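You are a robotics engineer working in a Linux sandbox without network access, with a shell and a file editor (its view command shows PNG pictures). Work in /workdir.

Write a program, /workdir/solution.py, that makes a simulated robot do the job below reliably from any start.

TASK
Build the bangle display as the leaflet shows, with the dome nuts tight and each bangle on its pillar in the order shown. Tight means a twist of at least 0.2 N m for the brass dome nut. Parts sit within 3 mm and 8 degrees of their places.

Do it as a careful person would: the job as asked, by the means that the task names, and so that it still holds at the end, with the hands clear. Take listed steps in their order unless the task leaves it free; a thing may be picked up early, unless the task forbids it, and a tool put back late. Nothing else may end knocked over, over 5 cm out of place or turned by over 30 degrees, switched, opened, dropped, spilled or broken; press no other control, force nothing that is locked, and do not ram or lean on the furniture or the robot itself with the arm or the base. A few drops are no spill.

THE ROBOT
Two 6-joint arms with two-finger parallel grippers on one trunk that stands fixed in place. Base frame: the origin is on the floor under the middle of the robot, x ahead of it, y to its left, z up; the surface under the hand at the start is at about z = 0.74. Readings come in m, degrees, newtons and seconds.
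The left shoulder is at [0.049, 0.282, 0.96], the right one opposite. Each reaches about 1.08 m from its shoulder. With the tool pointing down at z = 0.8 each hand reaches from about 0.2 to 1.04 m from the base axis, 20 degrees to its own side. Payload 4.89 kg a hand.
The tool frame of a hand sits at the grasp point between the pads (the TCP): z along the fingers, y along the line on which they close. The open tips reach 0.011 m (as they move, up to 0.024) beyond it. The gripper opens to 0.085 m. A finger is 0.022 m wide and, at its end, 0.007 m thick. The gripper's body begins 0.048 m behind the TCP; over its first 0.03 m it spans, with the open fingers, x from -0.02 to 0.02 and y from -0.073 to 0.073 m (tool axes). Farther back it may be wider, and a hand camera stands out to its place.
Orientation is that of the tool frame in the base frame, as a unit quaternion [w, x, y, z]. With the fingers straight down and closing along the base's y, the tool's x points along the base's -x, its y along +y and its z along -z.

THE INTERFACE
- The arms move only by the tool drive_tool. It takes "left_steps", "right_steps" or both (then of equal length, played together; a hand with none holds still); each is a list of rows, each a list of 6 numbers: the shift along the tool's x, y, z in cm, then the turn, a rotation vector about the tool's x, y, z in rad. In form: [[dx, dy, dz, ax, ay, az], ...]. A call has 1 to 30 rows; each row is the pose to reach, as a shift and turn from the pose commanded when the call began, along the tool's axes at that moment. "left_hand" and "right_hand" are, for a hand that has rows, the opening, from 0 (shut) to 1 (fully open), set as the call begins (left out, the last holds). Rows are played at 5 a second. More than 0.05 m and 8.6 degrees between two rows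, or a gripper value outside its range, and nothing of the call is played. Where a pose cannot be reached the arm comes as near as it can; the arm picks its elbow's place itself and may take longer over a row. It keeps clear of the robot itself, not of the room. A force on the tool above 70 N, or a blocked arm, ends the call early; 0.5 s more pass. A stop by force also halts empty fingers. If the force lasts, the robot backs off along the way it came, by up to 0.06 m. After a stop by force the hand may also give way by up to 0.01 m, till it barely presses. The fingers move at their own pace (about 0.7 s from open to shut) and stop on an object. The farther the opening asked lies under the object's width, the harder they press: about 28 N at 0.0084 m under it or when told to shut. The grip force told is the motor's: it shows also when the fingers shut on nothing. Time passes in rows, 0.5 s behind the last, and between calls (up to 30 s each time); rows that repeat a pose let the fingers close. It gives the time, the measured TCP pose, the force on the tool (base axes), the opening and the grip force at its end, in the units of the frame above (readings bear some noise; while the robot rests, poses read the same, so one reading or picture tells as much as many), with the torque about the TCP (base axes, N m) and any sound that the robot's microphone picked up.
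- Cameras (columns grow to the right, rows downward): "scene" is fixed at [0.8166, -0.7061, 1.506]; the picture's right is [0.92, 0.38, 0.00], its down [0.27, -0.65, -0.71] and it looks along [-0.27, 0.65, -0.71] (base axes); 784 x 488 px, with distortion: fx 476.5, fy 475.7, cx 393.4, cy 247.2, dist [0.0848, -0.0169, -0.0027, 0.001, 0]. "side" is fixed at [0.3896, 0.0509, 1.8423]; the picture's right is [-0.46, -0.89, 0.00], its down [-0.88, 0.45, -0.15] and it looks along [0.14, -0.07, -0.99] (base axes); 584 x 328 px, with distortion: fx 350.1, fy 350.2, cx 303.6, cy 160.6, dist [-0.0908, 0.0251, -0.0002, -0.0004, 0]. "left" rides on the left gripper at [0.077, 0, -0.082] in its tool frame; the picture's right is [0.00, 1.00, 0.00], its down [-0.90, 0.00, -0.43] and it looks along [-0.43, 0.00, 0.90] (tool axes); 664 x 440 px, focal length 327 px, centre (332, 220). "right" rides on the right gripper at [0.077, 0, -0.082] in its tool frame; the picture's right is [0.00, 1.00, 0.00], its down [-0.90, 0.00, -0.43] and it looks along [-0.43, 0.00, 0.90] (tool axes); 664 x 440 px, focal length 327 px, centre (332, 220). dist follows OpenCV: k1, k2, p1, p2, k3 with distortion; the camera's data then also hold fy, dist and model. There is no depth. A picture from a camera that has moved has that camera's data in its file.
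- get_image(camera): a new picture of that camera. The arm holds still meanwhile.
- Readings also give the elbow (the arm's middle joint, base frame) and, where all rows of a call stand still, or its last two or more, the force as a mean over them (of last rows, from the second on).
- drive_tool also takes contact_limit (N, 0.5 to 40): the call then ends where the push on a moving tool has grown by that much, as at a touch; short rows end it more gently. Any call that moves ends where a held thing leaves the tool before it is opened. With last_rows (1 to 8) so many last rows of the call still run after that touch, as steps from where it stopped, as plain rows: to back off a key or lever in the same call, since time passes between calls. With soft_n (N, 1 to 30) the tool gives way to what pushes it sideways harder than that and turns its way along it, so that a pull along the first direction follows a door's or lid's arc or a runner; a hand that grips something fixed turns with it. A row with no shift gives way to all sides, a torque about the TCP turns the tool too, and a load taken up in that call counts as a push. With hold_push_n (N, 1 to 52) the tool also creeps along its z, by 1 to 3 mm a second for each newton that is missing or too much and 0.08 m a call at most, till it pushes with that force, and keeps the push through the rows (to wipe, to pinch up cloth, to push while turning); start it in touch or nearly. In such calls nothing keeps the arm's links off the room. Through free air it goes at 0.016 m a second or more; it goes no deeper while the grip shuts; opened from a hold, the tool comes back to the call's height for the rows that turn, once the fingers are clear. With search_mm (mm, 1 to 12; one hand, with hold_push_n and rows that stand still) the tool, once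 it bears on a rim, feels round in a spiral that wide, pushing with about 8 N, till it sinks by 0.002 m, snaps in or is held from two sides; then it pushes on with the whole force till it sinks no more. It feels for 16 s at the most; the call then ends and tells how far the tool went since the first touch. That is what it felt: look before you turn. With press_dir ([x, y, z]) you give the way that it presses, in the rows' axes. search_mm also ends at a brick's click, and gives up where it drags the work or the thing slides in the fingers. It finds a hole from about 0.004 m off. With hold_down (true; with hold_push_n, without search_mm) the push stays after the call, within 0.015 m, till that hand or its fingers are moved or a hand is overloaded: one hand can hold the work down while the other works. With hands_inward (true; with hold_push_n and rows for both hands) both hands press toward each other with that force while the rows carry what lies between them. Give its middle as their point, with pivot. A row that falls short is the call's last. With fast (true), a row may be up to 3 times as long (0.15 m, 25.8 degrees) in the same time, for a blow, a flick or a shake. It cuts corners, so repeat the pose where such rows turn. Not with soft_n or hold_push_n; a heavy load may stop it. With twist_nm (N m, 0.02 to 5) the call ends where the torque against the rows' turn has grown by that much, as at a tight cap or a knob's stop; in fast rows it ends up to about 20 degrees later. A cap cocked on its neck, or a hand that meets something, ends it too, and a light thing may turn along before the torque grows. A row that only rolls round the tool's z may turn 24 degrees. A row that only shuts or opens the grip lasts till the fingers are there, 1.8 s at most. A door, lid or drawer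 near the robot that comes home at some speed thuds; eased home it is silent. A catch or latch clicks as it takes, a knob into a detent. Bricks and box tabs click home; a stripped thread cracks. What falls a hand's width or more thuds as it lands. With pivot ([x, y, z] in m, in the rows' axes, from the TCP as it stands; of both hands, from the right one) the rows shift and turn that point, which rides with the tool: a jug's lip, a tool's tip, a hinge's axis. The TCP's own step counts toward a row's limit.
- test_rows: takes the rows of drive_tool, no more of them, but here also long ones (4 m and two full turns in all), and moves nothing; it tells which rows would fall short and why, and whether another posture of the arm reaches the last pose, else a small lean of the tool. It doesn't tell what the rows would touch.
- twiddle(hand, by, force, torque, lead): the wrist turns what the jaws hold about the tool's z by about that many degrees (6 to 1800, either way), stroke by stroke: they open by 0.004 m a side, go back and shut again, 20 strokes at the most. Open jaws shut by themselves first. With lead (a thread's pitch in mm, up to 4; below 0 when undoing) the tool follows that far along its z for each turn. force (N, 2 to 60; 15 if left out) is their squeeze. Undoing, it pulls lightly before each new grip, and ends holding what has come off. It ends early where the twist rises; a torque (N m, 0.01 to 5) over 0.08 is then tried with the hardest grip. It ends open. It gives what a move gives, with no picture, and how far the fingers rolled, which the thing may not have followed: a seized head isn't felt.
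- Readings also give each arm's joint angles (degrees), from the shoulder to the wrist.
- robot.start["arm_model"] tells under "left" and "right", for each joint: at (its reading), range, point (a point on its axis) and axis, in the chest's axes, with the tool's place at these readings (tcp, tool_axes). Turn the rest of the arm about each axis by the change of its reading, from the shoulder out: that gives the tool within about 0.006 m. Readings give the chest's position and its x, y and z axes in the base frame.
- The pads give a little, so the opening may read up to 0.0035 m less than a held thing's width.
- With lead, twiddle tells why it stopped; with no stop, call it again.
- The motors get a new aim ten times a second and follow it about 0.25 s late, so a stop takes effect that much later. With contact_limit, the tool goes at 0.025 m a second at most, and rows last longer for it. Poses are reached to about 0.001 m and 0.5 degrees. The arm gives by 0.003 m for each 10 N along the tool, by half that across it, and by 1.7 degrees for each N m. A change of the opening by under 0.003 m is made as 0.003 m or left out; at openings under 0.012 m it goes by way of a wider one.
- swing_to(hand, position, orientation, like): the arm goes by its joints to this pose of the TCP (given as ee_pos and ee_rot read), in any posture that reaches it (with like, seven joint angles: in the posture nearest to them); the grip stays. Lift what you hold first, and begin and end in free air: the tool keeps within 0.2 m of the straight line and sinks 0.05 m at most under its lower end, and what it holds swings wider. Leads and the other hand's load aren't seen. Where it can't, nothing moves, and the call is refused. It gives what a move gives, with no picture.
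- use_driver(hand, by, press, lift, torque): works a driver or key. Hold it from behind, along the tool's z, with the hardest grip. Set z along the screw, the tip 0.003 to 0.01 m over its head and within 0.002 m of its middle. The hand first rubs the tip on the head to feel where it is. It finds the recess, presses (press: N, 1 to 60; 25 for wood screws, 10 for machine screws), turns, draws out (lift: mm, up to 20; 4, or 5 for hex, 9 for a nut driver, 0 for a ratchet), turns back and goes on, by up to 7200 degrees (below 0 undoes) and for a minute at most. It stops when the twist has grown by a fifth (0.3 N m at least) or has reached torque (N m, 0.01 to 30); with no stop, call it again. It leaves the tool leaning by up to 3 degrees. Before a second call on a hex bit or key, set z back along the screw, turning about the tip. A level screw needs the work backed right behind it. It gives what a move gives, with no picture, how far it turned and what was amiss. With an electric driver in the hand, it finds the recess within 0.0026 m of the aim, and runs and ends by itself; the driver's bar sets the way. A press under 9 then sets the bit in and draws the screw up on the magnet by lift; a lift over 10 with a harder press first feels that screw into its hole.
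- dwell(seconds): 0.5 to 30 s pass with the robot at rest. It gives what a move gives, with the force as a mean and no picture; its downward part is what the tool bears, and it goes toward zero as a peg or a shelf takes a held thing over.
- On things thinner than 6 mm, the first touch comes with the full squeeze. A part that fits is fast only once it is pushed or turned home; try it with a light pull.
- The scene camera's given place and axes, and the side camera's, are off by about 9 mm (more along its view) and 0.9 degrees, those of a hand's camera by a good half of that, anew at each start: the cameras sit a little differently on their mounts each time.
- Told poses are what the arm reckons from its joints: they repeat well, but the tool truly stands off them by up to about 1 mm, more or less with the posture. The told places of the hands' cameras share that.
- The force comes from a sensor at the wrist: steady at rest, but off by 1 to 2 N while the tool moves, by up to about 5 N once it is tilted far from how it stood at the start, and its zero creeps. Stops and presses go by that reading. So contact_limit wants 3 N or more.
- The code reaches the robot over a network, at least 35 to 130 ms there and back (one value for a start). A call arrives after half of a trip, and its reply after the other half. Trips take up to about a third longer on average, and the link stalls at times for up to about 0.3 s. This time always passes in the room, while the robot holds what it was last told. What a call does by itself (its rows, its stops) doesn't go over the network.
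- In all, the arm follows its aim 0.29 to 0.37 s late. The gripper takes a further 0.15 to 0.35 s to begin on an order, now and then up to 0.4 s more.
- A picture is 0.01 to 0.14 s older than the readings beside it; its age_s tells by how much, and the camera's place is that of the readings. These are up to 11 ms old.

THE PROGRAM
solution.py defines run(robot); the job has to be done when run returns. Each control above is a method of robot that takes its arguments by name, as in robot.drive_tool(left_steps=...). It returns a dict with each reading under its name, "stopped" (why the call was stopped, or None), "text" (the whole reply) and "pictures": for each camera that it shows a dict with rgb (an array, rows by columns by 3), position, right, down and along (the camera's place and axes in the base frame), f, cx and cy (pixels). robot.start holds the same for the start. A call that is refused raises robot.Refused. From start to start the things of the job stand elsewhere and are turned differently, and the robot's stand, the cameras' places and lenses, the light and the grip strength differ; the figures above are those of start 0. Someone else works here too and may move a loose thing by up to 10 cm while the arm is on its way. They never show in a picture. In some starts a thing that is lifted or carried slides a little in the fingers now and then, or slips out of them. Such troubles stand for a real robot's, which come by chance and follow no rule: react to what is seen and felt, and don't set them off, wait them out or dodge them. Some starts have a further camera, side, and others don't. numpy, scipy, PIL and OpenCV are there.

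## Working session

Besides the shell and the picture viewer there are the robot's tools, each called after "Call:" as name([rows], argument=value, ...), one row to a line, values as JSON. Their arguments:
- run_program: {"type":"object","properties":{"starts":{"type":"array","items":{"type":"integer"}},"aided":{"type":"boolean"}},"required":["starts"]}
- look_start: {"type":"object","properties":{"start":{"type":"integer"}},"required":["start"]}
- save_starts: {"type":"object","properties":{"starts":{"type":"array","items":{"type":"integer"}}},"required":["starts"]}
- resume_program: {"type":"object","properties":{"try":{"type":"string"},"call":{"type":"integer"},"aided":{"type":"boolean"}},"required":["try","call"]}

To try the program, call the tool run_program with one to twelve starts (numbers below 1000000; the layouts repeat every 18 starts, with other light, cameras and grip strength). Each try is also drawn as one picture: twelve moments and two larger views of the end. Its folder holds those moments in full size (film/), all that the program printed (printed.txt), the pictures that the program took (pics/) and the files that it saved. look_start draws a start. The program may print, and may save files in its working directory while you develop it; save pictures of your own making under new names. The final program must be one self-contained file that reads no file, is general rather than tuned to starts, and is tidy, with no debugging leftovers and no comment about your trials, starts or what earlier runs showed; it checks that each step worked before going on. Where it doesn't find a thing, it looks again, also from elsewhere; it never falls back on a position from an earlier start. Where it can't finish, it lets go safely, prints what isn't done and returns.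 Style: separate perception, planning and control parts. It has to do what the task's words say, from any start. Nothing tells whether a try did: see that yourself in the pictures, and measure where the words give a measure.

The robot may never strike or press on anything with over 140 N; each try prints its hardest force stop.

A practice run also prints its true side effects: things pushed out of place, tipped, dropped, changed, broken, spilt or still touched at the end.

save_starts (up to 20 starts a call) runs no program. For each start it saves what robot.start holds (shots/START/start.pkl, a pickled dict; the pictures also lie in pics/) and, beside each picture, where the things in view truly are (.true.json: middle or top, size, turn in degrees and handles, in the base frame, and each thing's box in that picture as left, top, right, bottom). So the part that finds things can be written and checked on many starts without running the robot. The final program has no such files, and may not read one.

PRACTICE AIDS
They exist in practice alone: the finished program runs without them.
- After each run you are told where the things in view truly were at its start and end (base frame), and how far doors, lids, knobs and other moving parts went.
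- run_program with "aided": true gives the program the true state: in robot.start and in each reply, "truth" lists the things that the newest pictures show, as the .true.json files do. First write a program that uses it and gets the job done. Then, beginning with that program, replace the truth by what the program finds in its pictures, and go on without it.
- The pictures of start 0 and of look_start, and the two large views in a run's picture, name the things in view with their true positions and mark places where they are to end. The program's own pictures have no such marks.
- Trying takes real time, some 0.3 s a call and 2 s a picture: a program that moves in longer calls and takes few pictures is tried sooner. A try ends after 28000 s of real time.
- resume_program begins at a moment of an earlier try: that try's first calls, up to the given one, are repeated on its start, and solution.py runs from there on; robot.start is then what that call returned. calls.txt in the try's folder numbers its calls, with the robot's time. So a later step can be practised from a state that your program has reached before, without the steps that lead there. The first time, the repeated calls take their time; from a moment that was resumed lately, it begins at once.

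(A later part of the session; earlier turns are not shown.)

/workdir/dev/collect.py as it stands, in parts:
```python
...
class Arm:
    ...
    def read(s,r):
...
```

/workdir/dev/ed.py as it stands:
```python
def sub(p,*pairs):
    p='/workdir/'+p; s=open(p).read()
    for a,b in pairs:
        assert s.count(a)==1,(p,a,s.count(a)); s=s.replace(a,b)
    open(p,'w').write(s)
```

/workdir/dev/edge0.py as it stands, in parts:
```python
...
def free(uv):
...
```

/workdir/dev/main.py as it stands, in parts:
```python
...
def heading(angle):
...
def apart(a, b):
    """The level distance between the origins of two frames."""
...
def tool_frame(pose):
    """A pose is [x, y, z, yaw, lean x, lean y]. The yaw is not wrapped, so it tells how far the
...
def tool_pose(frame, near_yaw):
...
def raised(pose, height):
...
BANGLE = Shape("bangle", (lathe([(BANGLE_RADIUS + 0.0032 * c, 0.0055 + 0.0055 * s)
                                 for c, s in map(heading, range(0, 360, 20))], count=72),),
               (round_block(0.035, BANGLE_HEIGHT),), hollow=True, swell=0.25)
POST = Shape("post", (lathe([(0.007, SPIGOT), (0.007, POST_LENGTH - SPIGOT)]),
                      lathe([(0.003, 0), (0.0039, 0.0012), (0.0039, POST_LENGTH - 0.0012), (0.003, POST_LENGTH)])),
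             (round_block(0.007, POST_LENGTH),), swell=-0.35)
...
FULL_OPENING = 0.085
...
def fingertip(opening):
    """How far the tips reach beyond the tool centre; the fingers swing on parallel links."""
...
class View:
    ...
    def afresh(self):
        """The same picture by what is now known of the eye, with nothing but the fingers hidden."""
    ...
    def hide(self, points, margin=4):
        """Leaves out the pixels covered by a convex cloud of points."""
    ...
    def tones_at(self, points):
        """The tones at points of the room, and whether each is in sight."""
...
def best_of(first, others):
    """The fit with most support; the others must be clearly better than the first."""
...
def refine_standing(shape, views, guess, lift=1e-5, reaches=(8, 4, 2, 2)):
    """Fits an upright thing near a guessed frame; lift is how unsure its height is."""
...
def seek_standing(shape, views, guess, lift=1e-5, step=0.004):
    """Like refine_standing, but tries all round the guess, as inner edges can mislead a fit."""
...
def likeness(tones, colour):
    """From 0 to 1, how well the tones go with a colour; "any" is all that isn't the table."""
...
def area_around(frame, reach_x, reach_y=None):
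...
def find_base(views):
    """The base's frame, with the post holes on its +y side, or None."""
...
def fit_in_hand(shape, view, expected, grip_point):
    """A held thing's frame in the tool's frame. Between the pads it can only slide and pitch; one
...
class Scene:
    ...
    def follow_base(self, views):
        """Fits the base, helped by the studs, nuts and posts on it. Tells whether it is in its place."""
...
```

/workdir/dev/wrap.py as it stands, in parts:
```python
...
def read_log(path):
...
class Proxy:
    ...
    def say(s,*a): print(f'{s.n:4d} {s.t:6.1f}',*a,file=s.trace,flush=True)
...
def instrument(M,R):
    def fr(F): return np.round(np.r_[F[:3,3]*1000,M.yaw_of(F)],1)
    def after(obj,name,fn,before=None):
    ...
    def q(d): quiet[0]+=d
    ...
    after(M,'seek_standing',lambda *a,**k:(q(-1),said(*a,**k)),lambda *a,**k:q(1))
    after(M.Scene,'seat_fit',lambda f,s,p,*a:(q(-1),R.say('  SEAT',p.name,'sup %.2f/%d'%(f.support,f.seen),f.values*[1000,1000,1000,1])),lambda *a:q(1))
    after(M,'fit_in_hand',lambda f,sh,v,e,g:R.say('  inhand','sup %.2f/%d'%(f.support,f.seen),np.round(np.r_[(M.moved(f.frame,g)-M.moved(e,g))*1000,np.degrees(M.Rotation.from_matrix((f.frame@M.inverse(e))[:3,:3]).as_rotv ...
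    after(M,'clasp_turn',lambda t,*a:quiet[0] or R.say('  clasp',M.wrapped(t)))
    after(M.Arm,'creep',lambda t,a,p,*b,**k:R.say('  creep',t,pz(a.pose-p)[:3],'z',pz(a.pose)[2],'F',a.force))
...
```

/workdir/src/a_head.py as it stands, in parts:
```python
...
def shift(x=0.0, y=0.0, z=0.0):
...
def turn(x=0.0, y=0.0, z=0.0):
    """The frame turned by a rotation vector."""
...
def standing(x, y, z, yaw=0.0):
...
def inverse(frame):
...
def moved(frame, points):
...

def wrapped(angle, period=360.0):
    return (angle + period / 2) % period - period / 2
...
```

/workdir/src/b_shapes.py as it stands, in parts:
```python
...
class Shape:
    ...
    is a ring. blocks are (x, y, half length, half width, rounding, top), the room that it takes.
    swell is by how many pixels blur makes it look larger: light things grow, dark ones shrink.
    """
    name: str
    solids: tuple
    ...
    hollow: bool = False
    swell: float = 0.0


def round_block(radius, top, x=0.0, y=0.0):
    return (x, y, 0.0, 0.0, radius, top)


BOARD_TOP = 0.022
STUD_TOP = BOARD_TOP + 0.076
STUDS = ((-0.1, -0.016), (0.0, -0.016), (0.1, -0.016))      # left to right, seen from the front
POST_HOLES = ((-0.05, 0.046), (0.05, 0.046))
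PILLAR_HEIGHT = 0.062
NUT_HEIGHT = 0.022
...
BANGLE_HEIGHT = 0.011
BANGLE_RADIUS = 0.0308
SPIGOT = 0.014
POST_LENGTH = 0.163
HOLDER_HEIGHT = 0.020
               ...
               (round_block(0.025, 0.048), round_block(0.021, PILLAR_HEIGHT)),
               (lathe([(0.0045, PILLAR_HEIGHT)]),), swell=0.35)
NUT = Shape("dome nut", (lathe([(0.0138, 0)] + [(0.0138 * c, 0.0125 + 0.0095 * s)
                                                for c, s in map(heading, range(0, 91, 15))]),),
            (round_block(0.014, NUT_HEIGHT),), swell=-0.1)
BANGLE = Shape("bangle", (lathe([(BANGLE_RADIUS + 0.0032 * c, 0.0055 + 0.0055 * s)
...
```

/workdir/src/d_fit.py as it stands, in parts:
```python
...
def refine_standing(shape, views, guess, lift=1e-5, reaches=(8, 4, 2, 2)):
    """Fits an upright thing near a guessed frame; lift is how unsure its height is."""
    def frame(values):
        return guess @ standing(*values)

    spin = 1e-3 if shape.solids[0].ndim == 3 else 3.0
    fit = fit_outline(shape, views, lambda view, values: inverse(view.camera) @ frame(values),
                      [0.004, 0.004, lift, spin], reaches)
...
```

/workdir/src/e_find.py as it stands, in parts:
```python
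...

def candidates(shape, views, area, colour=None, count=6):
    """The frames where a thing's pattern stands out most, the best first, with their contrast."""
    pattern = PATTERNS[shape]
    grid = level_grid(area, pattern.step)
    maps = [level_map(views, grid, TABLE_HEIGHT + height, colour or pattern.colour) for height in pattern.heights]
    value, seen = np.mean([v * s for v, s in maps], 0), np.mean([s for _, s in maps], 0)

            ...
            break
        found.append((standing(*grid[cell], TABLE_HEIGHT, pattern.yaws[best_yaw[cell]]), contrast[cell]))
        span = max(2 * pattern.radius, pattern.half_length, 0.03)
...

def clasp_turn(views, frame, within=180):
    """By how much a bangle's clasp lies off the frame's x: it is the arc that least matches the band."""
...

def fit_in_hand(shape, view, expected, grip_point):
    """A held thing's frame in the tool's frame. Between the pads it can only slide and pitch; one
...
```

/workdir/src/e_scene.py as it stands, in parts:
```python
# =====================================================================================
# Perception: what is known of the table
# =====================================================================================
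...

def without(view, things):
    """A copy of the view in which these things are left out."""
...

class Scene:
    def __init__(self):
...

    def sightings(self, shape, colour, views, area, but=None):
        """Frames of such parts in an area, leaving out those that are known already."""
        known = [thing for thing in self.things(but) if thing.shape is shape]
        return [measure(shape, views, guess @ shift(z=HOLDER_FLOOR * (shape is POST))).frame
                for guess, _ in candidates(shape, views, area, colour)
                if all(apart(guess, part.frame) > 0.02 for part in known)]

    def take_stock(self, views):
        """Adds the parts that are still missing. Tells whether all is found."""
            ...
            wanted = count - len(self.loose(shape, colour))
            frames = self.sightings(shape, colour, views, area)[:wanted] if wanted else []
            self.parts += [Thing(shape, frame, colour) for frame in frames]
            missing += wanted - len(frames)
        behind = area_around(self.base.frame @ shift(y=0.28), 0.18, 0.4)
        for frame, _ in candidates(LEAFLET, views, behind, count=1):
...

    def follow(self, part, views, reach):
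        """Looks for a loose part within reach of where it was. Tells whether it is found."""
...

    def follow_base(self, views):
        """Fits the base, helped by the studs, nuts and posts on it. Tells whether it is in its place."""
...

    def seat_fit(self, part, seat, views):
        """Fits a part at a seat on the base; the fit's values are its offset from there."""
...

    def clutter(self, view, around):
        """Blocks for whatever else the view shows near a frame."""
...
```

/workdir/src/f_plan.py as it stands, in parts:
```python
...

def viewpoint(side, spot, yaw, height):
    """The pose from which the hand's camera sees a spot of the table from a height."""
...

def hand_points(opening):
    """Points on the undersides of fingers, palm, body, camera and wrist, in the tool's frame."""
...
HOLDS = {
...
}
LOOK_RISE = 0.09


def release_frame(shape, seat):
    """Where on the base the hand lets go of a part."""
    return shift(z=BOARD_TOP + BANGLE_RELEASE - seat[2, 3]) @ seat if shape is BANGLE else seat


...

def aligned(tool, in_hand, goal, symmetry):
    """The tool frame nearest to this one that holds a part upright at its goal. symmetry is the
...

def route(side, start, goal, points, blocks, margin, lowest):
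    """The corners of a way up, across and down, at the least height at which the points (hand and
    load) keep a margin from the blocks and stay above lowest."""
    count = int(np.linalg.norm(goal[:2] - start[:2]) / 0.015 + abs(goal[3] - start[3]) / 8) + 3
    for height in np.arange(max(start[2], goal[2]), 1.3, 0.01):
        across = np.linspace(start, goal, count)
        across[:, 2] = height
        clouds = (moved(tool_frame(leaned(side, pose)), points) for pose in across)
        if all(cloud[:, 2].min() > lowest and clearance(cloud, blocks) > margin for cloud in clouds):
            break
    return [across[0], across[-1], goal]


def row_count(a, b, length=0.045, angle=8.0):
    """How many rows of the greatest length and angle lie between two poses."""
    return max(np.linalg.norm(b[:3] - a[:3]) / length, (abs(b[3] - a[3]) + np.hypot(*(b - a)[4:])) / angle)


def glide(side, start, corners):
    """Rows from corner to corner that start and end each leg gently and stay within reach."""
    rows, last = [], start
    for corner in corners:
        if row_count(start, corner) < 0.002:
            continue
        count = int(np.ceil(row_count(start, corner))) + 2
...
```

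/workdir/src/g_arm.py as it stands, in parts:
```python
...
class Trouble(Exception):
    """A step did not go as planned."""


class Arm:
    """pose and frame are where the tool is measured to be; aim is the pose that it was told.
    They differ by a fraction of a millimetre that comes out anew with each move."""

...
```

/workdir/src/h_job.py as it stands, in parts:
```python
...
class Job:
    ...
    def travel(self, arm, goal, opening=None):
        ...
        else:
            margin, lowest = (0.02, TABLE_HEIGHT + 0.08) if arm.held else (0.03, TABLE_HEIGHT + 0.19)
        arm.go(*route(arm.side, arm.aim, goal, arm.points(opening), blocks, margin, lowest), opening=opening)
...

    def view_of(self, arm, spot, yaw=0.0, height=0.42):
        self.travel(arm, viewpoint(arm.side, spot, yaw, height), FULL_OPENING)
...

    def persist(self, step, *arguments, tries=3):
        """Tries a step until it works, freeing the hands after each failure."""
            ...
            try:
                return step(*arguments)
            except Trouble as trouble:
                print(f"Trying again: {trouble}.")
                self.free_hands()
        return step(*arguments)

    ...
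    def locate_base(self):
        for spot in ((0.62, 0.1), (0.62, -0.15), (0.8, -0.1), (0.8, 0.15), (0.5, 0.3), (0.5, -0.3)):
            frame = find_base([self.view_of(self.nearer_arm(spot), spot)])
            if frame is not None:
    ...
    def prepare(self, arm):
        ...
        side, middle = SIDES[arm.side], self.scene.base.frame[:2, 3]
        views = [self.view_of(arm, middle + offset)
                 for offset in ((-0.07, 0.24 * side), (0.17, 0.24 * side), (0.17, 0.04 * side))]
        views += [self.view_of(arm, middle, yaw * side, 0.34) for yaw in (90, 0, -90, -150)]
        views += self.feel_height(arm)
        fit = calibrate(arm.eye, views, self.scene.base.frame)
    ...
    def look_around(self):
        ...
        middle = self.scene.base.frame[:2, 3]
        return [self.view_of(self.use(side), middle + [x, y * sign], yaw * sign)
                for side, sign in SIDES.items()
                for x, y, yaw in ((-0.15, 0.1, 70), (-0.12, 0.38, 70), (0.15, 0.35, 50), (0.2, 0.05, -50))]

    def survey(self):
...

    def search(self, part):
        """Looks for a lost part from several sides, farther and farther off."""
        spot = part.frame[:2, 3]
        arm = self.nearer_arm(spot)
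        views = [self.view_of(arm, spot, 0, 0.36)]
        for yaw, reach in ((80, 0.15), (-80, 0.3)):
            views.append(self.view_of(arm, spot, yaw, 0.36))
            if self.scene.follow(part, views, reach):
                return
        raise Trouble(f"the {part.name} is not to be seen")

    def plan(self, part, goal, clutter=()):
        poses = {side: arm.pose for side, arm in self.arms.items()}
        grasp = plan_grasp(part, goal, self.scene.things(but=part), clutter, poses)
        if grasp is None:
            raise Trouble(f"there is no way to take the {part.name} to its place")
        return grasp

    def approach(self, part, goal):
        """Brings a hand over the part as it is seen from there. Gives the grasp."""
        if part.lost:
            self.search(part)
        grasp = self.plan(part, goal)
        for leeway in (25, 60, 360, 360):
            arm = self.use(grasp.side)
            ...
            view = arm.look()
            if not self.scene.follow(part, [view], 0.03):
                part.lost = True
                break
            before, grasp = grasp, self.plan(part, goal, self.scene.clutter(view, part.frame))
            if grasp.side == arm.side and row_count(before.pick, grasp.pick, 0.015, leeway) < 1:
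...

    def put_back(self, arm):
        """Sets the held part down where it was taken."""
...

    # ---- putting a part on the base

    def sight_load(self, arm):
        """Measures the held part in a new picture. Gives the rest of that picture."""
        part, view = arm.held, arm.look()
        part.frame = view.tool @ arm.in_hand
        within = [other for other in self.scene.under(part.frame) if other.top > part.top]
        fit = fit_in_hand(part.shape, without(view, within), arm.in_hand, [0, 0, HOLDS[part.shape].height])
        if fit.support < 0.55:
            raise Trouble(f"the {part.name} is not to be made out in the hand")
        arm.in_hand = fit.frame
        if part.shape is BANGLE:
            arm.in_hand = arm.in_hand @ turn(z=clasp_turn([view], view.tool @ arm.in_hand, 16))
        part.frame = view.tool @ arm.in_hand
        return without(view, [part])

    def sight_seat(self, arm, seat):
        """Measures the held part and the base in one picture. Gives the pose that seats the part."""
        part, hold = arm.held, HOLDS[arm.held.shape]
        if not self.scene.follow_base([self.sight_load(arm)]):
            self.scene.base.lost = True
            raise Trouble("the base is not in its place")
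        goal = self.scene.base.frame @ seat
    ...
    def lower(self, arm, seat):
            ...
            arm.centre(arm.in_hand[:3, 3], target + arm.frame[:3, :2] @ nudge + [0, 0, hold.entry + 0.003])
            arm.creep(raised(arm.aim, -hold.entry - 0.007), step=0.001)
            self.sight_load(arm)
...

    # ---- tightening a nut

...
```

```bash
cd /workdir/dev; awk '$1>=111 && $1<=150' ../runs/017_start3/trace.txt | cut -c1-150; python3 - <<'E'
import wrap,numpy as np
L=wrap.read_log('/workdir/runs/017_start3/log.pkl')
for n in (125,127,128,129,130,133,134,135,138,139,140,149,150,157,158,214,215,216):
    nm,kw,r=L[n]
    T=[t for t in (r.get('truth') or []) if ('pillar' in t['name'] and t['centre'][2]>0.79 and abs(t['centre'][1]-[x for x in r['truth'] if 'base' in x['name']][0]['centre'][1])<0.03) or 'base' in t['name']]
    print(n,nm,[(t['centre'],t['tilt']) for t in T],r.get('stopped'))
E
grep -c "creep True" ../runs/017*/trace.txt
```

```text
 111  205.7   SEAT pillar sup 0.92/139 [0.48 0.37 0.35 0.  ]
 111  205.7 === mount pillar [  0. -16.  22.   0.]
 111  205.7 plan right [ 827.  -310.3  779.1   37.5    0.     0. ] [694.8 -79.6 801.1  37.5   0.    0. ] 7.3 clutter 
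 113  210.6 cand pillar [([826.0, -311.3], 0.65)]
 113  210.6   fit pillar sup 0.83/139 d [ 0.8  1.4 -0. ] [ 826.8 -309.9  740.    -0. ]
 113  210.6 plan right [ 826.8 -309.9  779.1   37.5    0.     0. ] [694.8 -79.6 801.1  37.5   0.    0. ] 6.0 clutter 0
 115  218.4   creep False [ 0.1 -0.1  0. ] z 779.1 F [0.2 0.2 0.5]
 116  218.4   fit pillar sup 0.81/247 d [-0.   0.4 -0. ] [ 826.7 -309.6  740.    -0. ]
 117  220.6   fingers 41.0 49.6 F [0.1 0.1 0.7]
 119  224.3   inhand sup 0.87/187 [-0.7  0.   0.3  0.1] z 862.5
 119  224.3   fit base sup 0.90/342 d [ 0.  -0.4 -0. ] [710.8 -80.  740.  -90. ]
 120  226.1   creep False [0.5 0.9 0.4] z 882.8 F [ 0.   0.1 -0.1]
 121  226.1   inhand sup 0.87/187 [-0. -0.  0.  0.] z 842.4
 121  226.1   fit base sup 0.84/361 d [-0.   0.2 -0. ] [710.8 -79.9 740.  -90. ]
 128  235.2   centre [ 0.35 -0.33  0.68]
 129  237.7   creep True [ 0.   0.6 63. ] z 860.3 F [0.4 1.  2. ]
 130  237.7   inhand sup 0.86/187 [-0. -0. -0. -0.] z 820.3
 132  239.4   inhand sup 0.87/186 [ 0.1 -0.  -0.1 -0.1] z 843.3
 132  239.4   fit base sup 0.86/347 d [ 0.1 -0.  -0. ] [711.  -79.9 740.  -90. ]
 133  240.8   centre [ 0.1  -0.02 -0.6 ]
 134  243.4   creep True [ 0.3  0.5 63.1] z 860.3 F [0.6 0.8 0.7]
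 135  243.4   inhand sup 0.86/185 [ 0.   0.  -0.1 -0. ] z 820.7
 137  245.0   inhand sup 0.87/186 [-0.1 -0.   0.2  0.1] z 842.2
 137  245.0   fit base sup 0.85/356 d [-0.2  0.1 -0. ] [710.8 -79.8 740.  -90. ]
 138  246.5   centre [0.09 0.03 0.49]
 139  247.8   creep True [ 0.1 -0.1 79.7] z 877.3 F [-0.1  0.5  1.7]
 140  247.8   inhand sup 0.91/186 [ 0.   0.  -0.1  0. ] z 837.3
 142  249.5   inhand sup 0.87/186 [-0. -0.  0.  0.] z 843.0
 142  249.5   fit base sup 0.86/361 d [ 0.1 -0.1 -0. ] [710.9 -80.  740.  -90. ]
 148  257.3   centre [ 0.21 -0.05 -0.06]
 149  259.8   creep True [-0.2 -1.  63. ] z 860.3 F [-0.2 -0.1  1.1]
 150  259.8   inhand sup 0.85/185 [ 0.1 -0.  -0.1 -0.1] z 820.5
125 drive_tool [([0.712, -0.08, 0.789], 0), ([0.695, -0.082, 0.872], 0)] None
127 drive_tool [([0.712, -0.08, 0.789], 0), ([0.696, -0.082, 0.872], 0)] None
128 drive_tool [([0.712, -0.08, 0.789], 0), ([0.696, -0.082, 0.873], 0)] None
129 drive_tool [([0.712, -0.08, 0.789], 0), ([0.696, -0.082, 0.852], 0)] stopped in row 10 (right hand): the force on the tool changed by as much as was asked; the commanded pose now lies on the row's line, as far along as the tool got
130 get_image [([0.712, -0.08, 0.789], 0), ([0.696, -0.082, 0.852], 0)] None
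133 drive_tool [([0.712, -0.08, 0.789], 0), ([0.696, -0.082, 0.871], 0)] None
134 drive_tool [([0.712, -0.08, 0.789], 0), ([0.696, -0.082, 0.852], 0)] stopped in row 10 (right hand): the force on the tool changed by as much as was asked; the commanded pose now lies on the row's line, as far along as the tool got
135 get_image [([0.712, -0.08, 0.789], 0), ([0.696, -0.082, 0.852], 0)] None
138 drive_tool [([0.712, -0.08, 0.789], 0), ([0.695, -0.082, 0.873], 0)] None
139 drive_tool [([0.712, -0.08, 0.789], 0), ([0.695, -0.082, 0.869], 0)] stopped in row 4 (right hand): the force on the tool changed by as much as was asked; the commanded pose now lies on the row's line, as far along as the tool got
140 get_image [([0.712, -0.08, 0.789], 0), ([0.695, -0.082, 0.869], 0)] None
149 drive_tool [([0.712, -0.08, 0.789], 0), ([0.696, -0.082, 0.852], 0)] stopped in row 10 (right hand): the force on the tool changed by as much as was asked; the commanded pose now lies on the row's line, as far along as the tool got
150 get_image [([0.712, -0.08, 0.789], 0), ([0.696, -0.082, 0.852], 0)] None
157 drive_tool [([0.712, -0.08, 0.789], 0), ([0.695, -0.081, 0.852], 0)] stopped in row 10 (right hand): the force on the tool changed by as much as was asked; the commanded pose now lies on the row's line, as far along as the tool got
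158 get_image [([0.712, -0.08, 0.789], 0), ([0.695, -0.081, 0.852], 0)] None
214 drive_tool [([0.712, -0.08, 0.789], 0), ([0.696, -0.08, 0.872], 0)] None
215 drive_tool [([0.712, -0.08, 0.789], 0), ([0.696, -0.08, 0.793], 0)] stopped in row 30 (right hand): the force on the tool changed by as much as was asked; the commanded pose now lies on the row's line, as far along as the tool got
216 get_image [([0.712, -0.08, 0.789], 0), ([0.696, -0.08, 0.793], 0)] None
../runs/017_start1/trace.txt:17
../runs/017_start10/trace.txt:17
../runs/017_start11/trace.txt:17
../runs/017_start12/trace.txt:16
../runs/017_start13/trace.txt:6
../runs/017_start2/trace.txt:24
../runs/017_start3/trace.txt:33
../runs/017_start4/trace.txt:15
../runs/017_start5/trace.txt:18
../runs/017_start6/trace.txt:16
../runs/017_start8/trace.txt:28
../runs/017_start9/trace.txt:17
```

```bash
cd /workdir/dev; cp -r ../src ../dev/src_019; cat > t.py <<'E'
from ed import sub
sub('src/b_shapes.py',
('''    swell is by how many pixels blur makes it look larger: light things grow, dark ones shrink.
    """''','''    swell is by how many pixels blur makes it look larger: light things grow, dark ones shrink.
    middle is the height of its centre of mass, and falls are its frames when it has toppled.
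    """'''),
('''    swell: float = 0.0

''','''    swell: float = 0.0
    middle: float = 0.0
    falls: tuple = ()

'''),
('''def round_block(radius, top, x=0.0, y=0.0):
    return (x, y, 0.0, 0.0, radius, top)
''','''def round_block(radius, top, x=0.0, y=0.0):
    return (x, y, 0.0, 0.0, radius, top)


def toppled(radius, middle, height):
    """The frames of a round part that lies on its side, pointing any way, or stands on its head."""
    on_side = shift(z=radius) @ turn(y=90) @ shift(z=-middle)
    return (*(turn(z=yaw) @ on_side for yaw in range(0, 360, 20)), shift(z=height) @ turn(y=180))
'''),
('''               (lathe([(0.0045, PILLAR_HEIGHT)]),), swell=0.35)''','''               (lathe([(0.0045, PILLAR_HEIGHT)]),),
               swell=0.35, middle=0.028, falls=toppled(0.025, 0.028, PILLAR_HEIGHT))'''),
('''            (round_block(0.014, NUT_HEIGHT),), swell=-0.1)''','''            (round_block(0.014, NUT_HEIGHT),), swell=-0.1, middle=0.009, falls=toppled(0.0138, 0.009, NUT_HEIGHT))'''),
('''BANGLE_RADIUS = 0.0308
''','''BANGLE_RADIUS = 0.0308
CLASP_ARC = 30.0
'''))
sub('src/a_head.py',('''def wrapped(''','''def is_upright(frame):
    return frame[2, 2] > 0.7


def wrapped('''))
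sub('src/d_fit.py',
('''    """Fits an upright thing near a guessed frame; lift is how unsure its height is."""
    def frame(values):
        return guess @ standing(*values)

    spin = 1e-3 if shape.solids[0].ndim == 3 else 3.0
''','''    """Fits a resting thing near a guessed frame; lift is how unsure its height is."""
    def frame(values):
        return pivot @ standing(*values) @ inverse(pivot) @ guess

    pivot = shift(*moved(guess, [0, 0, shape.middle]))
    spin = 10.0 if not is_upright(guess) else 1e-3 if shape.solids[0].ndim == 3 else 3.0
'''))
s=open('/workdir/src/e_find.py').read()
old=s[s.index('def clasp_turn'):s.index('def fit_in_hand')]
sub('src/e_find.py',(old,'''def bangle_tones(view, frame):
    """The tones along the top of a bangle, degree by degree, and where it is in sight."""
    top = lathe([(BANGLE_RADIUS + dr, 0.0104) for dr in (-0.001, 0, 0.001)], count=360)
    tones, shown = view.tones_at(moved(frame, top))
    return tones.mean(1), shown.all(1)


def clasp_turn(views, frame, within=180):
    """By how much a bangle's clasp lies off the frame's x, or None if it isn't in sight.
    The clasp is the arc that least matches the band."""
    oddness, weight = np.zeros((2, 360))
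    for view in views:
        tones, shown = bangle_tones(view, frame)
        if shown.mean() > 0.3:
            off = np.linalg.norm((tones - np.median(tones[shown], 0)) * [0.15, 1, 1], axis=1)
            oddness += shown * (np.minimum(off / np.percentile(off[shown], 96), 1) - 0.5)
            weight += shown
    turns = np.arange(-within, within, 0.25)
    arcs = np.clip((CLASP_ARC / 2 - np.abs(wrapped(np.arange(360) - turns[:, None]))) / 6 + 0.5, 0, 1)
    match = arcs @ (oddness / np.maximum(weight, 1))
    return turns[match.argmax()] if match.max() > CLASP_ARC / 5 else None


'''),
('''def candidates(shape, views, area, colour=None, count=6):
    """The frames where a thing's pattern stands out most, the best first, with their contrast."""
    pattern = PATTERNS[shape]
    grid = level_grid(area, pattern.step)
    maps = [level_map(views, grid, TABLE_HEIGHT + height, colour or pattern.colour) for height in pattern.heights]
''','''def floor_heights(grid, base):
    """What a thing would stand on at each cell: the table, or the board of a base at this frame."""
    floor = np.full(grid.shape[:2], TABLE_HEIGHT)
    if base is not None:
        inside = np.abs((grid - base[:2, 3]) @ base[:2, :2]) < BASE.blocks[0][2:4]
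        floor += BOARD_TOP * inside.all(-1)
    return floor


def candidates(shape, views, area, colour=None, base=None, count=6):
    """The frames where a thing's pattern stands out most, the best first, with their contrast."""
    pattern = PATTERNS[shape]
    grid = level_grid(area, pattern.step)
    floor = floor_heights(grid, base)
    maps = [level_map(views, grid, floor + height, colour or pattern.colour) for height in pattern.heights]
'''),
('standing(*grid[cell], TABLE_HEIGHT, pattern','standing(*grid[cell], floor[cell], pattern'))
E
python3 t.py; grep -h "SEAT" ../runs/017*/trace.txt | awk '{k=$4; if ($5=="bangle") k="bangle"; for(i=1;i<=NF;i++) if($i=="sup"){split($(i+1),a,"/"); print k,a[1]}}' | sort | awk '{if(!($1 in m)){m[$1]=$2}; n[$1]++; s[$1]+=$2} END{for(k in m) print k,m[k],s[k]/n[k],n[k]}'; grep -h "SEAT" ../runs/017*/trace.txt | grep -v bangle | sed 's/.*SEAT //' | sort | awk 'NR%5==0'
```

```text
pillar 0.80 0.853611 36
dome 0.79 0.902727 33
post 0.86 0.923636 22
header 0.76 0.926364 11
bangle 0.59 0.874242 99
dome nut sup 0.85/48 [-0.23 -0.61 -0.33 -0.  ]
dome nut sup 0.88/49 [ 0.08 -0.4  -0.31  0.  ]
dome nut sup 0.90/48 [ 0.25 -0.43  0.16 -0.  ]
dome nut sup 0.92/51 [ 0.18 -0.48  0.45  0.  ]
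dome nut sup 0.94/50 [ 0.89 -0.11 -0.19 -0.  ]
dome nut sup 0.98/47 [-0.03 -0.53  0.28 -0.  ]
header sign sup 0.79/207 [ 0.07  0.06 -0.25  0.07]
header sign sup 0.97/216 [-0.15  0.27 -0.13 -0.2 ]
pillar sup 0.80/134 [-0.33 -0.22  0.04 -0.  ]
pillar sup 0.82/134 [ 0.48 -0.    0.63 -0.  ]
pillar sup 0.83/139 [ 1.3   0.37  0.67 -0.  ]
pillar sup 0.85/131 [ 0.45 -0.27  0.48 -0.  ]
pillar sup 0.86/136 [-0.24 -0.65  0.56  0.  ]
pillar sup 0.87/139 [ 0.81 -0.02  0.74  0.  ]
pillar sup 0.89/135 [ 0.35 -0.29  0.88 -0.  ]
pillar sup 0.92/139 [0.48 0.37 0.35 0.  ]
post sup 0.89/63 [0.29 0.26 0.03 0.  ]
post sup 0.91/68 [-0.04 -0.1  -0.24  0.  ]
post sup 0.94/72 [-0.16 -0.62 -0.13  0.  ]
post sup 0.97/65 [-0.47  0.28 -0.02  0.  ]
```

```bash
cd /workdir/dev; cat > t.py <<'E'
from ed import sub
s=open('/workdir/src/e_scene.py').read()
def cut(s,a,b): return s[s.index(a):s.index(b)]
sub('src/e_scene.py',
(cut(s,'def without(','class Scene:'),'''def without(view, things, above=0.0, margin=4):
    """A copy of the view in which these things, from a height up, are left out."""
    view = view.afresh()
    for thing in things:
        pieces = [thing.cloud]
        if thing.shape.hollow:
            sections = thing.shape.solids[0][::3]
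            pieces = np.concatenate([sections, np.roll(sections, 1, 0)], 1)
        for piece in np.maximum(moved(thing.frame, pieces), [-np.inf, -np.inf, above]):
            if moved(inverse(view.camera), piece)[:, 2].min() > 0.02:
                view.hide(piece, margin)
    return view


def measure(shape, views, guess, may_have_fallen=False):
    """Fits a part near an upright guess; a bangle's frame is turned to its clasp."""
    fit = seek_standing(shape, views, guess)
    if may_have_fallen:
        fit = best_of(fit, [refine_standing(shape, views, guess @ fall) for fall in shape.falls])
    if shape is BANGLE:
        fit.frame = fit.frame @ turn(z=clasp_turn(views, fit.frame) or 0.0)
    return fit


'''),
(cut(s,'    def sightings(','    def take_stock'),'''    def sightings(self, shape, colour, views, area, but=None):
        """Rough frames of such parts in an area, leaving out those that are known already."""
        known = [thing for thing in self.things(but) if thing.shape is shape]
        return [guess @ shift(z=HOLDER_FLOOR * (shape is POST))
                for guess, _ in candidates(shape, views, area, colour, self.base.frame)
                if all(apart(guess, part.frame) > 0.02 for part in known)]

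'''),
('''            frames = self.sightings(shape, colour, views, area)[:wanted] if wanted else []
            self.parts += [Thing(shape, frame, colour) for frame in frames]
            missing += wanted - len(frames)
''','''            guesses = self.sightings(shape, colour, views, area)[:wanted] if wanted else []
            self.parts += [Thing(shape, measure(shape, views, guess).frame, colour) for guess in guesses]
            missing += wanted - len(guesses)
'''),
(cut(s,'    def follow(self','    def follow_base'),'''    def traces(self, part, views, reach):
        """Where within reach of its last place a loose part may be, the nearest first."""
        margin = reach + np.hypot(*part.cloud[:, :2].T).max() + 0.02
        guesses = self.sightings(part.shape, part.colour, views, area_around(part.frame, margin), but=part)
        return sorted((guess for guess in guesses if apart(guess, part.frame) < reach),
                      key=lambda guess: apart(guess, part.frame))

    def adopt(self, part, fit):
        """Takes a fit for a loose part's place if it is good enough, else the part is lost."""
        part.lost = fit is None or fit.support < 0.5
        if not part.lost:
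            part.frame = fit.frame
            self.note_holder()
        return not part.lost

    def follow(self, part, view):
        """Measures a loose part anew. Tells whether it is still about where it was."""
        if not is_upright(part.frame):
            return self.adopt(part, seek_standing(part.shape, [view], part.frame))
        return self.adopt(part, next((measure(part.shape, [view], guess)
                                      for guess in self.traces(part, [view], 0.03)), None))

'''),
(cut(s,'    def seat_fit(','    def clutter('),'''    def unscreened(self, view, part, frame):
        """The view less what the pillar and the nut within a part at this frame hide of it."""
        top = replace(part, frame=frame).top
        return without(view, [other for other in self.under(frame) if other.top > top], above=top, margin=2)

    def is_seated(self, part, seat, views):
        """Tells whether the views show a part at a seat on the base."""
        goal = self.base.frame @ seat
        views = [self.unscreened(view, part, goal) for view in views]
        fit = refine_standing(part.shape, views, goal, lift=0.001)
        if fit.support < 0.55 or np.linalg.norm(fit.values[:3]) > 0.005:
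            return False
        if part.shape is not BANGLE:
            return True
        tones = np.vstack([tones[shown] for tones, shown in (bangle_tones(view, fit.frame) for view in views)])
        return len(tones) > 0 and np.percentile(likeness(tones, part.colour), 75) > 0.15

'''))

s=open('/workdir/src/f_plan.py').read()
sub('src/f_plan.py',
(cut(s,'def viewpoint(','def hand_points'),''),
('''# =====================================================================================
# Planning: grasps''','''def viewpoint(side, spot, yaw, least_height, blocks):
    """The pose from which the hand's camera sees a spot of the table, clear of the blocks."""
    for height in least_height + np.arange(0, 0.15, 0.02):
        level = np.asarray(spot)[:2] + (0.077 - 0.27 * height) * heading(yaw)
        pose = leaned(side, [*level, TABLE_HEIGHT + height - 0.082, yaw, 0, 0])
        if clearance(moved(tool_frame(pose), hand_points(FULL_OPENING)), blocks) > 0.03:
            return pose
    return None


# =====================================================================================
# Planning: grasps'''),
('''LOOK_RISE = 0.09
''','''LOOK_RISE = 0.09
OVERRUN = 0.004                 # how far past its goal a part is lowered if nothing is felt
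'''),
('''    """Where on the base the hand lets go of a part."""
    return shift(z=BOARD_TOP + BANGLE_RELEASE - seat[2, 3]) @ seat if shape is BANGLE else seat
''','''    """Where on the base a part is lowered to. A bangle is let go just short of the one below it,
    as pressing would squeeze that one out of its place."""
    drop = max(BOARD_TOP + BANGLE_RELEASE - seat[2, 3], OVERRUN + 0.002)
    return shift(z=drop) @ seat if shape is BANGLE else seat
'''),
('''def aligned(''','''def plan_righting(thing, others, clutter, poses):
    """The best way to tip a fallen part up where it lies, or None. The hand takes it leaning toward
    its foot and sets it down leaning the other way, so nearly upright that it settles by itself.
    The camera leaves less room to lean on its own side."""
    hold, axis = HOLDS[thing.shape], thing.frame[:3, 2]
    points, blocks = hand_points(hold.opening), blocks_of(others)
    middle = moved(thing.frame, [0, 0, thing.shape.middle])

    def frame(way, flip, lean):
        return tool_frame([*middle, way + flip, *lean * heading(way)]) @ shift(z=0.005 - fingertip(hold.width))

    ways = range(0, 360, 30) if axis[2] < -0.7 else [np.degrees(np.arctan2(-axis[1], -axis[0]))]
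    grasps = []
    for side, way, (flip, first, second) in itertools.product(poses, ways, ((0, 30, -45), (180, 45, -30))):
        pick, cost = rate(side, frame(way, flip, first), 0.04, points, blocks, clutter)
        cost += np.linalg.norm(poses[side][:2] - middle[:2]) > 0.1
        for swing in range(-180, 180, 30) if cost < np.inf else ():
            place, more = rate(side, frame(way + swing, flip, second), 0.04, points, blocks)
            grasps.append(Grasp(side, pick, place, inverse(tool_frame(pick)) @ thing.frame,
                                cost + more + abs(pick[3] - place[3]) / 100))
    return min((grasp for grasp in grasps if grasp.cost < np.inf), key=lambda grasp: grasp.cost, default=None)


def aligned('''),
(cut(s,'def route(','def row_count'),'''def route(side, start, goal, points, blocks, margin, lowest):
    """The corners of a way up, across and down on which the points (hand and load) keep a margin
    from the blocks and stay above lowest. It climbs no higher and no sooner than it has to."""
    def at(pose, height):
        return np.r_[pose[:2], height, pose[3:]]

    def is_free(pose, height):
        cloud = moved(tool_frame(leaned(side, at(pose, height))), points)
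        return cloud[:, 2].min() > lowest and clearance(cloud, blocks) > margin

    def least_height(poses, floor):
        return next((height for height in np.arange(floor, 1.3, 0.005)
                     if all(is_free(pose, height) for pose in poses)), 1.3)

    across = np.linspace(start, goal, int(row_count(start, at(goal, start[2]), 0.015)) + 3)
    low = least_height(across[:1], start[2])
    high = least_height(across, max(low, goal[2]))
    low_leg = list(itertools.takewhile(lambda pose: is_free(pose, low), across))
    if len(low_leg) < 4 or high < low + 0.02:
        return [at(start, high), at(goal, high), goal]
    return [at(start, low), at(low_leg[-1], low), at(low_leg[-1], high), at(goal, high), goal]


'''))

sub('src/g_arm.py',('''    """A step did not go as planned."""
''','''    """A step did not go as planned."""


class Impasse(Trouble):
    """A step can't be done, so that trying again is of no use."""
'''))
s=open('/workdir/src/h_job.py').read()
sub('src/h_job.py',
('(0.02, TABLE_HEIGHT + 0.08) if arm.held','(0.02, TABLE_HEIGHT + 0.028) if arm.held'),
(cut(s,'    def view_of(','    def persist'),'''    def views_of(self, arm, spot, yaws=(0,), height=0.42):
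        """Pictures of a spot, from those of the sides where there is room."""
        views = []
        for yaw in yaws:
            pose = viewpoint(arm.side, spot, yaw, height, blocks_of(self.scene.things()))
            if pose is not None:
                self.travel(arm, pose, FULL_OPENING)
                views.append(arm.look())
        return views

    def views_around(self, frame, height):
        return self.views_of(self.nearer_arm(frame[:2, 3]), frame[:2, 3], (80, 0, -80), height)

'''),
('''                return step(*arguments)
            except Trouble as trouble:
''','''                return step(*arguments)
            except Impasse:
                raise
            except Trouble as trouble:
'''),
('find_base([self.view_of(self.nearer_arm(spot), spot)])','find_base(self.views_of(self.nearer_arm(spot), spot))'),
('''        views = [self.view_of(arm, middle + offset)
                 for offset in ((-0.07, 0.24 * side), (0.17, 0.24 * side), (0.17, 0.04 * side))]
        views += [self.view_of(arm, middle, yaw * side, 0.34) for yaw in (90, 0, -90, -150)]
''','''        views = [view for offset in ((-0.07, 0.24 * side), (0.17, 0.24 * side), (0.17, 0.04 * side))
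                 for view in self.views_of(arm, middle + offset)]
        views += self.views_of(arm, middle, side * np.array([90, 0, -90, -150]), 0.34)
'''),
('''        return [self.view_of(self.use(side), middle + [x, y * sign], yaw * sign)
                for side, sign in SIDES.items()
                for x, y, yaw in ((-0.15, 0.1, 70), (-0.12, 0.38, 70), (0.15, 0.35, 50), (0.2, 0.05, -50))]
''','''        return [view for side, sign in SIDES.items()
                for x, y, yaw in ((-0.15, 0.1, 70), (-0.12, 0.38, 70), (0.15, 0.35, 50), (0.2, 0.05, -50))
                for view in self.views_of(self.use(side), middle + [x, y * sign], [yaw * sign])]
'''),
(cut(s,'    def search(','    def approach'),'''    def search(self, part):
        """Looks for a lost part around its last place, then all over the table."""
        others = [thing for thing in self.scene.parts if thing is not part and not thing.lost]
        views = self.views_around(part.frame, 0.4)
        for reach in (0.25, 0.6):
            if reach > 0.25:
                views += self.look_around()
            for guess in self.scene.traces(part, [without(view, others, margin=1) for view in views], reach):
                if self.scene.adopt(part, measure(part.shape, self.views_around(guess, 0.26), guess, True)):
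                    return
        raise Impasse(f"the {part.name} is not to be found")

    def plan(self, part, goal, clutter=()):
        others, poses = self.scene.things(but=part), {side: arm.pose for side, arm in self.arms.items()}
        if is_upright(part.frame):
            grasp = plan_grasp(part, goal, others, clutter, poses)
        else:
            grasp = plan_righting(part, others, clutter, poses)
        if grasp is None:
            part.lost = True
            raise Trouble(f"there is no way to take the {part.name} to its place")
        return grasp

'''),
('''            if not self.scene.follow(part, [view], 0.03):
                part.lost = True
                break
''','''            if not self.scene.follow(part, view):
                break
'''),
(cut(s,'    def put_back(','    # ---- putting a part'),'''    def set_down(self, arm, pose):
        """Lowers the held part till it touches the table, and lets it settle there."""
        part = arm.held
        try:
            self.travel(arm, raised(pose, 0.03))
            arm.creep(raised(pose, -OVERRUN), step=0.001)
        except Trouble as trouble:
            print(f"While setting the {part.name} down: {trouble}.")
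        if arm.held:
            self.let_go(arm)
        part.lost = True

    def put_back(self, arm):
        tool, yaw, home = arm.taken_at
        self.set_down(arm, tool_pose(aligned(tool, arm.in_hand, home, None) if is_upright(home) else tool, yaw))

'''),
(cut(s,'        part.frame = view.tool @ arm.in_hand\n        within','        part.frame = view.tool @ arm.in_hand\n        return'),
'''        clear = self.scene.unscreened(view, part, view.tool @ arm.in_hand)
        fit = fit_in_hand(part.shape, clear, arm.in_hand, [0, 0, HOLDS[part.shape].height])
        if fit.support < 0.55:
            raise Trouble(f"the {part.name} is not to be made out in the hand")
        arm.in_hand = fit.frame
        if part.shape is BANGLE and clear.free.sum() == view.free.sum():
            arm.in_hand = arm.in_hand @ turn(z=clasp_turn([view], view.tool @ arm.in_hand, 16) or 0.0)
'''),
(cut(s,'            arm.creep(raised(arm.aim, -hold.entry - 0.007)','    # ---- tightening'),'''            gap = hold.entry + 0.003
            for limit in (5.0, 12.0):
                arm.creep(raised(arm.aim, -gap - OVERRUN), limit, step=0.001)
                self.sight_load(arm)
                gap = part.frame[2, 3] - target[2]
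                if gap < hold.slack:
                    return
                if gap > hold.entry - 0.005:
                    break
            arm.rise(max(hold.entry + 0.005 - gap, 0.005))
        raise Trouble(f"the {part.name} does not go onto its seat")

    def bring(self, part, seat):
        """Takes a loose part to a seat on the base and looks whether it stays there."""
        release = release_frame(part.shape, seat)
        grasp = self.take(part, self.scene.base.frame @ release)
        arm = self.arms[grasp.side]
        if not is_upright(part.frame):
            self.set_down(arm, grasp.place)
            raise Trouble(f"the {part.name} had toppled")
        self.travel(arm, raised(grasp.place, HOLDS[part.shape].entry + HOVER))
        self.lower(arm, release)
        self.let_go(arm)
        part.lost = not self.scene.is_seated(part, seat, [arm.look()])
        if part.lost:
            raise Trouble(f"the {part.name} is not seen on its seat")

    def mount(self, part, seat):
        """Brings a part to its seat, unless it was lost over the seat and has fallen into place."""
        if self.scene.base.lost:
            self.locate_base()
        goal = self.scene.base.frame @ seat
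        if not (part.lost and apart(part.frame, goal) < 0.04
                and self.scene.is_seated(part, seat, self.views_around(goal, 0.26))):
            self.bring(part, seat)
        part.seat, part.frame, part.lost = seat, self.scene.base.frame @ seat, False

'''))
sub('dev/wrap.py',
("""    after(M.Scene,'seat_fit',lambda f,s,p,*a:(q(-1),R.say('  SEAT',p.name,'sup %.2f/%d'%(f.support,f.seen),f.values*[1000,1000,1000,1])),lambda *a:q(1))
""","""    after(M.Scene,'is_seated',lambda r,s,p,*a:R.say('  SEAT',p.name,r))
    after(M,'measure',lambda f,sh,v,g,*a:(q(-1),quiet[0] or R.say('  measure',sh.name,len(v),'sup %.2f/%d'%(f.support,f.seen),fr(f.frame),'axis',f.frame[:3,2])),lambda *a:q(1))
"""),
("R.say('  clasp',M.wrapped(t))","R.say('  clasp',t)"))
E
python3 t.py; ./mk.sh; grep -n "fit bangle\|measure" ../runs/017*/trace.txt | head -0; grep -h -A1 " cand " ../runs/017*/trace.txt | grep " fit " | awk '{k=$4; for(i=1;i<=NF;i++) if($i=="sup"){split($(i+1),a,"/"); print k,a[1]}}' | sort | awk '{if(!($1 in m)){m[$1]=$2}; n[$1]++; s[$1]+=$2} END{for(k in m) print k,m[k],s[k]/n[k],n[k]}'
```

```text
pillar 0.41 0.848043 46
base 0.58 0.821667 12
dome 0.83 0.940857 35
post 0.66 0.913182 22
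header 0.98 0.994545 11
bangle 0.66 0.829573 117
```

```bash
cd /workdir/dev; grep -A1 " cand pillar" ../runs/017*/trace.txt | grep " fit " | awk '{for(i=1;i<=NF;i++) if($i=="sup"){split($(i+1),a,"/"); if (a[1]<0.75) print}}' | cut -c1-140; cat > t.py <<'E'
from ed import sub
s=open('/workdir/src/h_job.py').read()
def cut(s,a,b): return s[s.index(a):s.index(b)]
sub('src/h_job.py',
(cut(s,'    def sight_load(','        goal = self.scene.base.frame @ seat\n        frame = aligned'),'''    def sight_load(self, arm):
        """Measures the held part in a new picture. Gives that picture."""
        part, view = arm.held, arm.look()
        fit = fit_in_hand(part.shape, self.scene.unscreened(view, part, view.tool @ arm.in_hand),
                          arm.in_hand, [0, 0, HOLDS[part.shape].height])
        if fit.support < 0.55:
            raise Trouble(f"the {part.name} is not to be made out in the hand")
        arm.in_hand, part.frame = fit.frame, view.tool @ fit.frame
        return view

    def sight_seat(self, arm, seat):
        """Measures the held part and the base in one picture. Gives the pose that seats the part."""
        part, hold = arm.held, HOLDS[arm.held.shape]
        view = self.sight_load(arm)
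        if part.shape is BANGLE:
            arm.in_hand = arm.in_hand @ turn(z=clasp_turn([view], part.frame, 16) or 0.0)
        if not self.scene.follow_base([without(view, [part])]):
            self.scene.base.lost = True
            raise Trouble("the base is not in its place")
'''))
E
python3 t.py; ./mk.sh
```

```text
../runs/017_start3/trace.txt-  57  129.6   fit pillar sup 0.41/156 d [ 1.   0.4 -0. ] [ 569.3 -124.3  740.    -0. ]
```

Call:
run_program(starts=[13,0,3], aided=true)

```text
start 13: the program ran to its end; ended at 1229 s after 555 calls; force stops 0; side effects: none; picture: runs/020_start13/film.png
truly, at the start (base frame, m): oak display base middle [0.586, 0.033, 0.789], turned -88.0 degrees; cream velvet pillar middle [0.726, -0.391, 0.771], turned -171.0 degrees; cream velvet pillar middle [0.447, -0.059, 0.771], turned -6.0 degrees; cream velvet pillar middle [0.714, 0.105, 0.771], turned 75.0 degrees; black display bangle middle [0.824, 0.368, 0.745], turned 178.0 degrees; tan display bangle middle [0.886, -0.254, 0.745], turned 34.0 degrees; red display bangle middle [0.443, 0.164, 0.745], turned 133.0 degrees; brown studded display bangle middle [0.522, -0.232, 0.745], turned 67.0 degrees; pink glitter display bangle middle [0.711, 0.267, 0.745], turned -44.0 degrees; silver glitter display bangle middle [0.588, 0.362, 0.745], turned -9.0 degrees; blue display bangle middle [0.602, 0.26, 0.745], turned -118.0 degrees; green display bangle middle [0.472, 0.3, 0.745], turned 98.0 degrees; purple display bangle middle [0.679, -0.243, 0.745], turned -13.0 degrees; black sign post middle [0.739, -0.08, 0.827], turned -88.0 degrees; black sign post middle [0.741, -0.134, 0.827], turned -88.0 degrees; header sign middle [0.806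, 0.189, 0.765], turned -93.0 degrees
truly, at the end (base frame, m): oak display base middle [0.584, 0.034, 0.789], turned -88.0 degrees; cream velvet pillar middle [0.572, -0.068, 0.793], turned -169.0 degrees; cream velvet pillar middle [0.568, 0.033, 0.793], turned -4.0 degrees; cream velvet pillar middle [0.564, 0.133, 0.793], turned 78.0 degrees; black display bangle middle [0.564, 0.133, 0.767], turned 158.0 degrees; tan display bangle middle [0.564, 0.132, 0.778], turned -178.0 degrees; red display bangle middle [0.564, 0.133, 0.789], turned -152.0 degrees; brown studded display bangle middle [0.568, 0.032, 0.767], turned 160.0 degrees; pink glitter display bangle middle [0.569, 0.032, 0.778], turned 180.0 degrees; silver glitter display bangle middle [0.568, 0.033, 0.789], turned -154.0 degrees; blue display bangle middle [0.574, -0.067, 0.767], turned 156.0 degrees; green display bangle middle [0.572, -0.067, 0.778], turned -179.0 degrees; purple display bangle middle [0.573, -0.068, 0.789], turned -153.0 degrees; black sign post middle [0.628, 0.085, 0.829], turned -70.0 degrees; black sign post middle [0.632, -0.014, 0.829], turned -85.0 degrees; header sign middle [0.631, 0.036, 0.922], turned -87.0 degrees
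Trying again: the dome nut is not between the fingers.
Trying again: the dome nut is not where it was.
calls 555 t 1229.0 cpu 45

start 0: the program ran to its end; ended at 1201 s after 574 calls; force stops 0; side effects: none; picture: runs/020_start0/film.png
truly, at the start (base frame, m): oak display base middle [0.62, 0.019, 0.789], turned -93.0 degrees; cream velvet pillar middle [0.485, -0.192, 0.771], turned -142.0 degrees; cream velvet pillar middle [0.592, -0.232, 0.771], turned -173.0 degrees; cream velvet pillar middle [0.826, -0.171, 0.771], turned -76.0 degrees; black display bangle middle [0.718, 0.373, 0.745], turned -136.0 degrees; tan display bangle middle [0.71, -0.265, 0.745], turned -170.0 degrees; red display bangle middle [0.426, 0.157, 0.745], turned -115.0 degrees; brown studded display bangle middle [0.529, -0.335, 0.745], turned -123.0 degrees; pink glitter display bangle middle [0.755, 0.26, 0.745], turned -108.0 degrees; silver glitter display bangle middle [0.578, 0.382, 0.745], turned 6.0 degrees; blue display bangle middle [0.576, 0.261, 0.745], turned -149.0 degrees; green display bangle middle [0.444, 0.397, 0.745], turned 158.0 degrees; purple display bangle middle [0.636, -0.37, 0.745], turned -75.0 degrees; black sign post middle [0.752, -0.109, 0.827], turned -108.0 degrees; black sign post middle [0.735, -0.16, 0.827], turned -108.0 degrees; header sign middle [0.777, 0.073, 0.765], turned 131.0 degrees
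truly, at the end (base frame, m): oak display base middle [0.617, 0.02, 0.789], turned -93.0 degrees; cream velvet pillar middle [0.6, 0.02, 0.793], turned -146.0 degrees; cream velvet pillar middle [0.594, -0.079, 0.793], turned -176.0 degrees; cream velvet pillar middle [0.606, 0.12, 0.793], turned -81.0 degrees; black display bangle middle [0.607, 0.121, 0.767], turned 150.0 degrees; tan display bangle middle [0.606, 0.121, 0.778], turned 177.0 degrees; red display bangle middle [0.607, 0.121, 0.789], turned -160.0 degrees; brown studded display bangle middle [0.6, 0.02, 0.767], turned 153.0 degrees; pink glitter display bangle middle [0.602, 0.021, 0.778], turned 178.0 degrees; silver glitter display bangle middle [0.602, 0.022, 0.789], turned -160.0 degrees; blue display bangle middle [0.596, -0.078, 0.767], turned 153.0 degrees; green display bangle middle [0.595, -0.078, 0.778], turned 175.0 degrees; purple display bangle middle [0.595, -0.079, 0.789], turned -159.0 degrees; black sign post middle [0.665, 0.067, 0.829], turned -73.0 degrees; black sign post middle [0.66, -0.033, 0.829], turned -104.0 degrees; header sign middle [0.663, 0.018, 0.922], turned 87.0 degrees
calls 574 t 1200.7 cpu 46

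start 3: the program ran to its end; ended at 1145 s after 531 calls; force stops 0; side effects: none; picture: runs/020_start3/film.png
truly, at the start (base frame, m): oak display base middle [0.712, -0.08, 0.789], turned -90.0 degrees; cream velvet pillar middle [0.542, -0.2, 0.771], turned -87.0 degrees; cream velvet pillar middle [0.696, -0.324, 0.771], turned -103.0 degrees; cream velvet pillar middle [0.828, -0.31, 0.771], turned 92.0 degrees; black display bangle middle [0.904, 0.232, 0.745], turned 21.0 degrees; tan display bangle middle [0.895, -0.436, 0.745], turned 35.0 degrees; red display bangle middle [0.554, 0.042, 0.745], turned 40.0 degrees; brown studded display bangle middle [0.574, -0.283, 0.745], turned 169.0 degrees; pink glitter display bangle middle [0.758, 0.148, 0.745], turned 138.0 degrees; silver glitter display bangle middle [0.681, 0.259, 0.745], turned -69.0 degrees; blue display bangle middle [0.602, 0.14, 0.745], turned -3.0 degrees; green display bangle middle [0.573, 0.27, 0.745], turned 121.0 degrees; purple display bangle middle [0.611, -0.423, 0.745], turned 122.0 degrees; black sign post middle [0.875, -0.18, 0.827], turned -78.0 degrees; black sign post middle [0.887, -0.233, 0.827], turned -78.0 degrees; header sign middle [0.86, 0.044, 0.765], turned 107.0 degrees
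truly, at the end (base frame, m): oak display base middle [0.71, -0.081, 0.789], turned -90.0 degrees; cream velvet pillar middle [0.694, 0.018, 0.793], turned -86.0 degrees; cream velvet pillar middle [0.695, -0.182, 0.793], turned -103.0 degrees; cream velvet pillar middle [0.695, -0.082, 0.793], turned 93.0 degrees; black display bangle middle [0.694, 0.019, 0.767], turned 155.0 degrees; tan display bangle middle [0.693, 0.019, 0.778], turned -178.0 degrees; red display bangle middle [0.694, 0.018, 0.789], turned -153.0 degrees; brown studded display bangle middle [0.696, -0.082, 0.767], turned 157.0 degrees; pink glitter display bangle middle [0.694, -0.081, 0.778], turned -179.0 degrees; silver glitter display bangle middle [0.694, -0.082, 0.789], turned -156.0 degrees; blue display bangle middle [0.696, -0.182, 0.767], turned 156.0 degrees; green display bangle middle [0.696, -0.182, 0.778], turned -179.0 degrees; purple display bangle middle [0.696, -0.181, 0.789], turned -154.0 degrees; black sign post middle [0.756, -0.031, 0.829], turned -77.0 degrees; black sign post middle [0.757, -0.131, 0.829], turned -77.0 degrees; header sign middle [0.756, -0.08, 0.922], turned 90.0 degrees
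calls 531 t 1144.9 cpu 39
```

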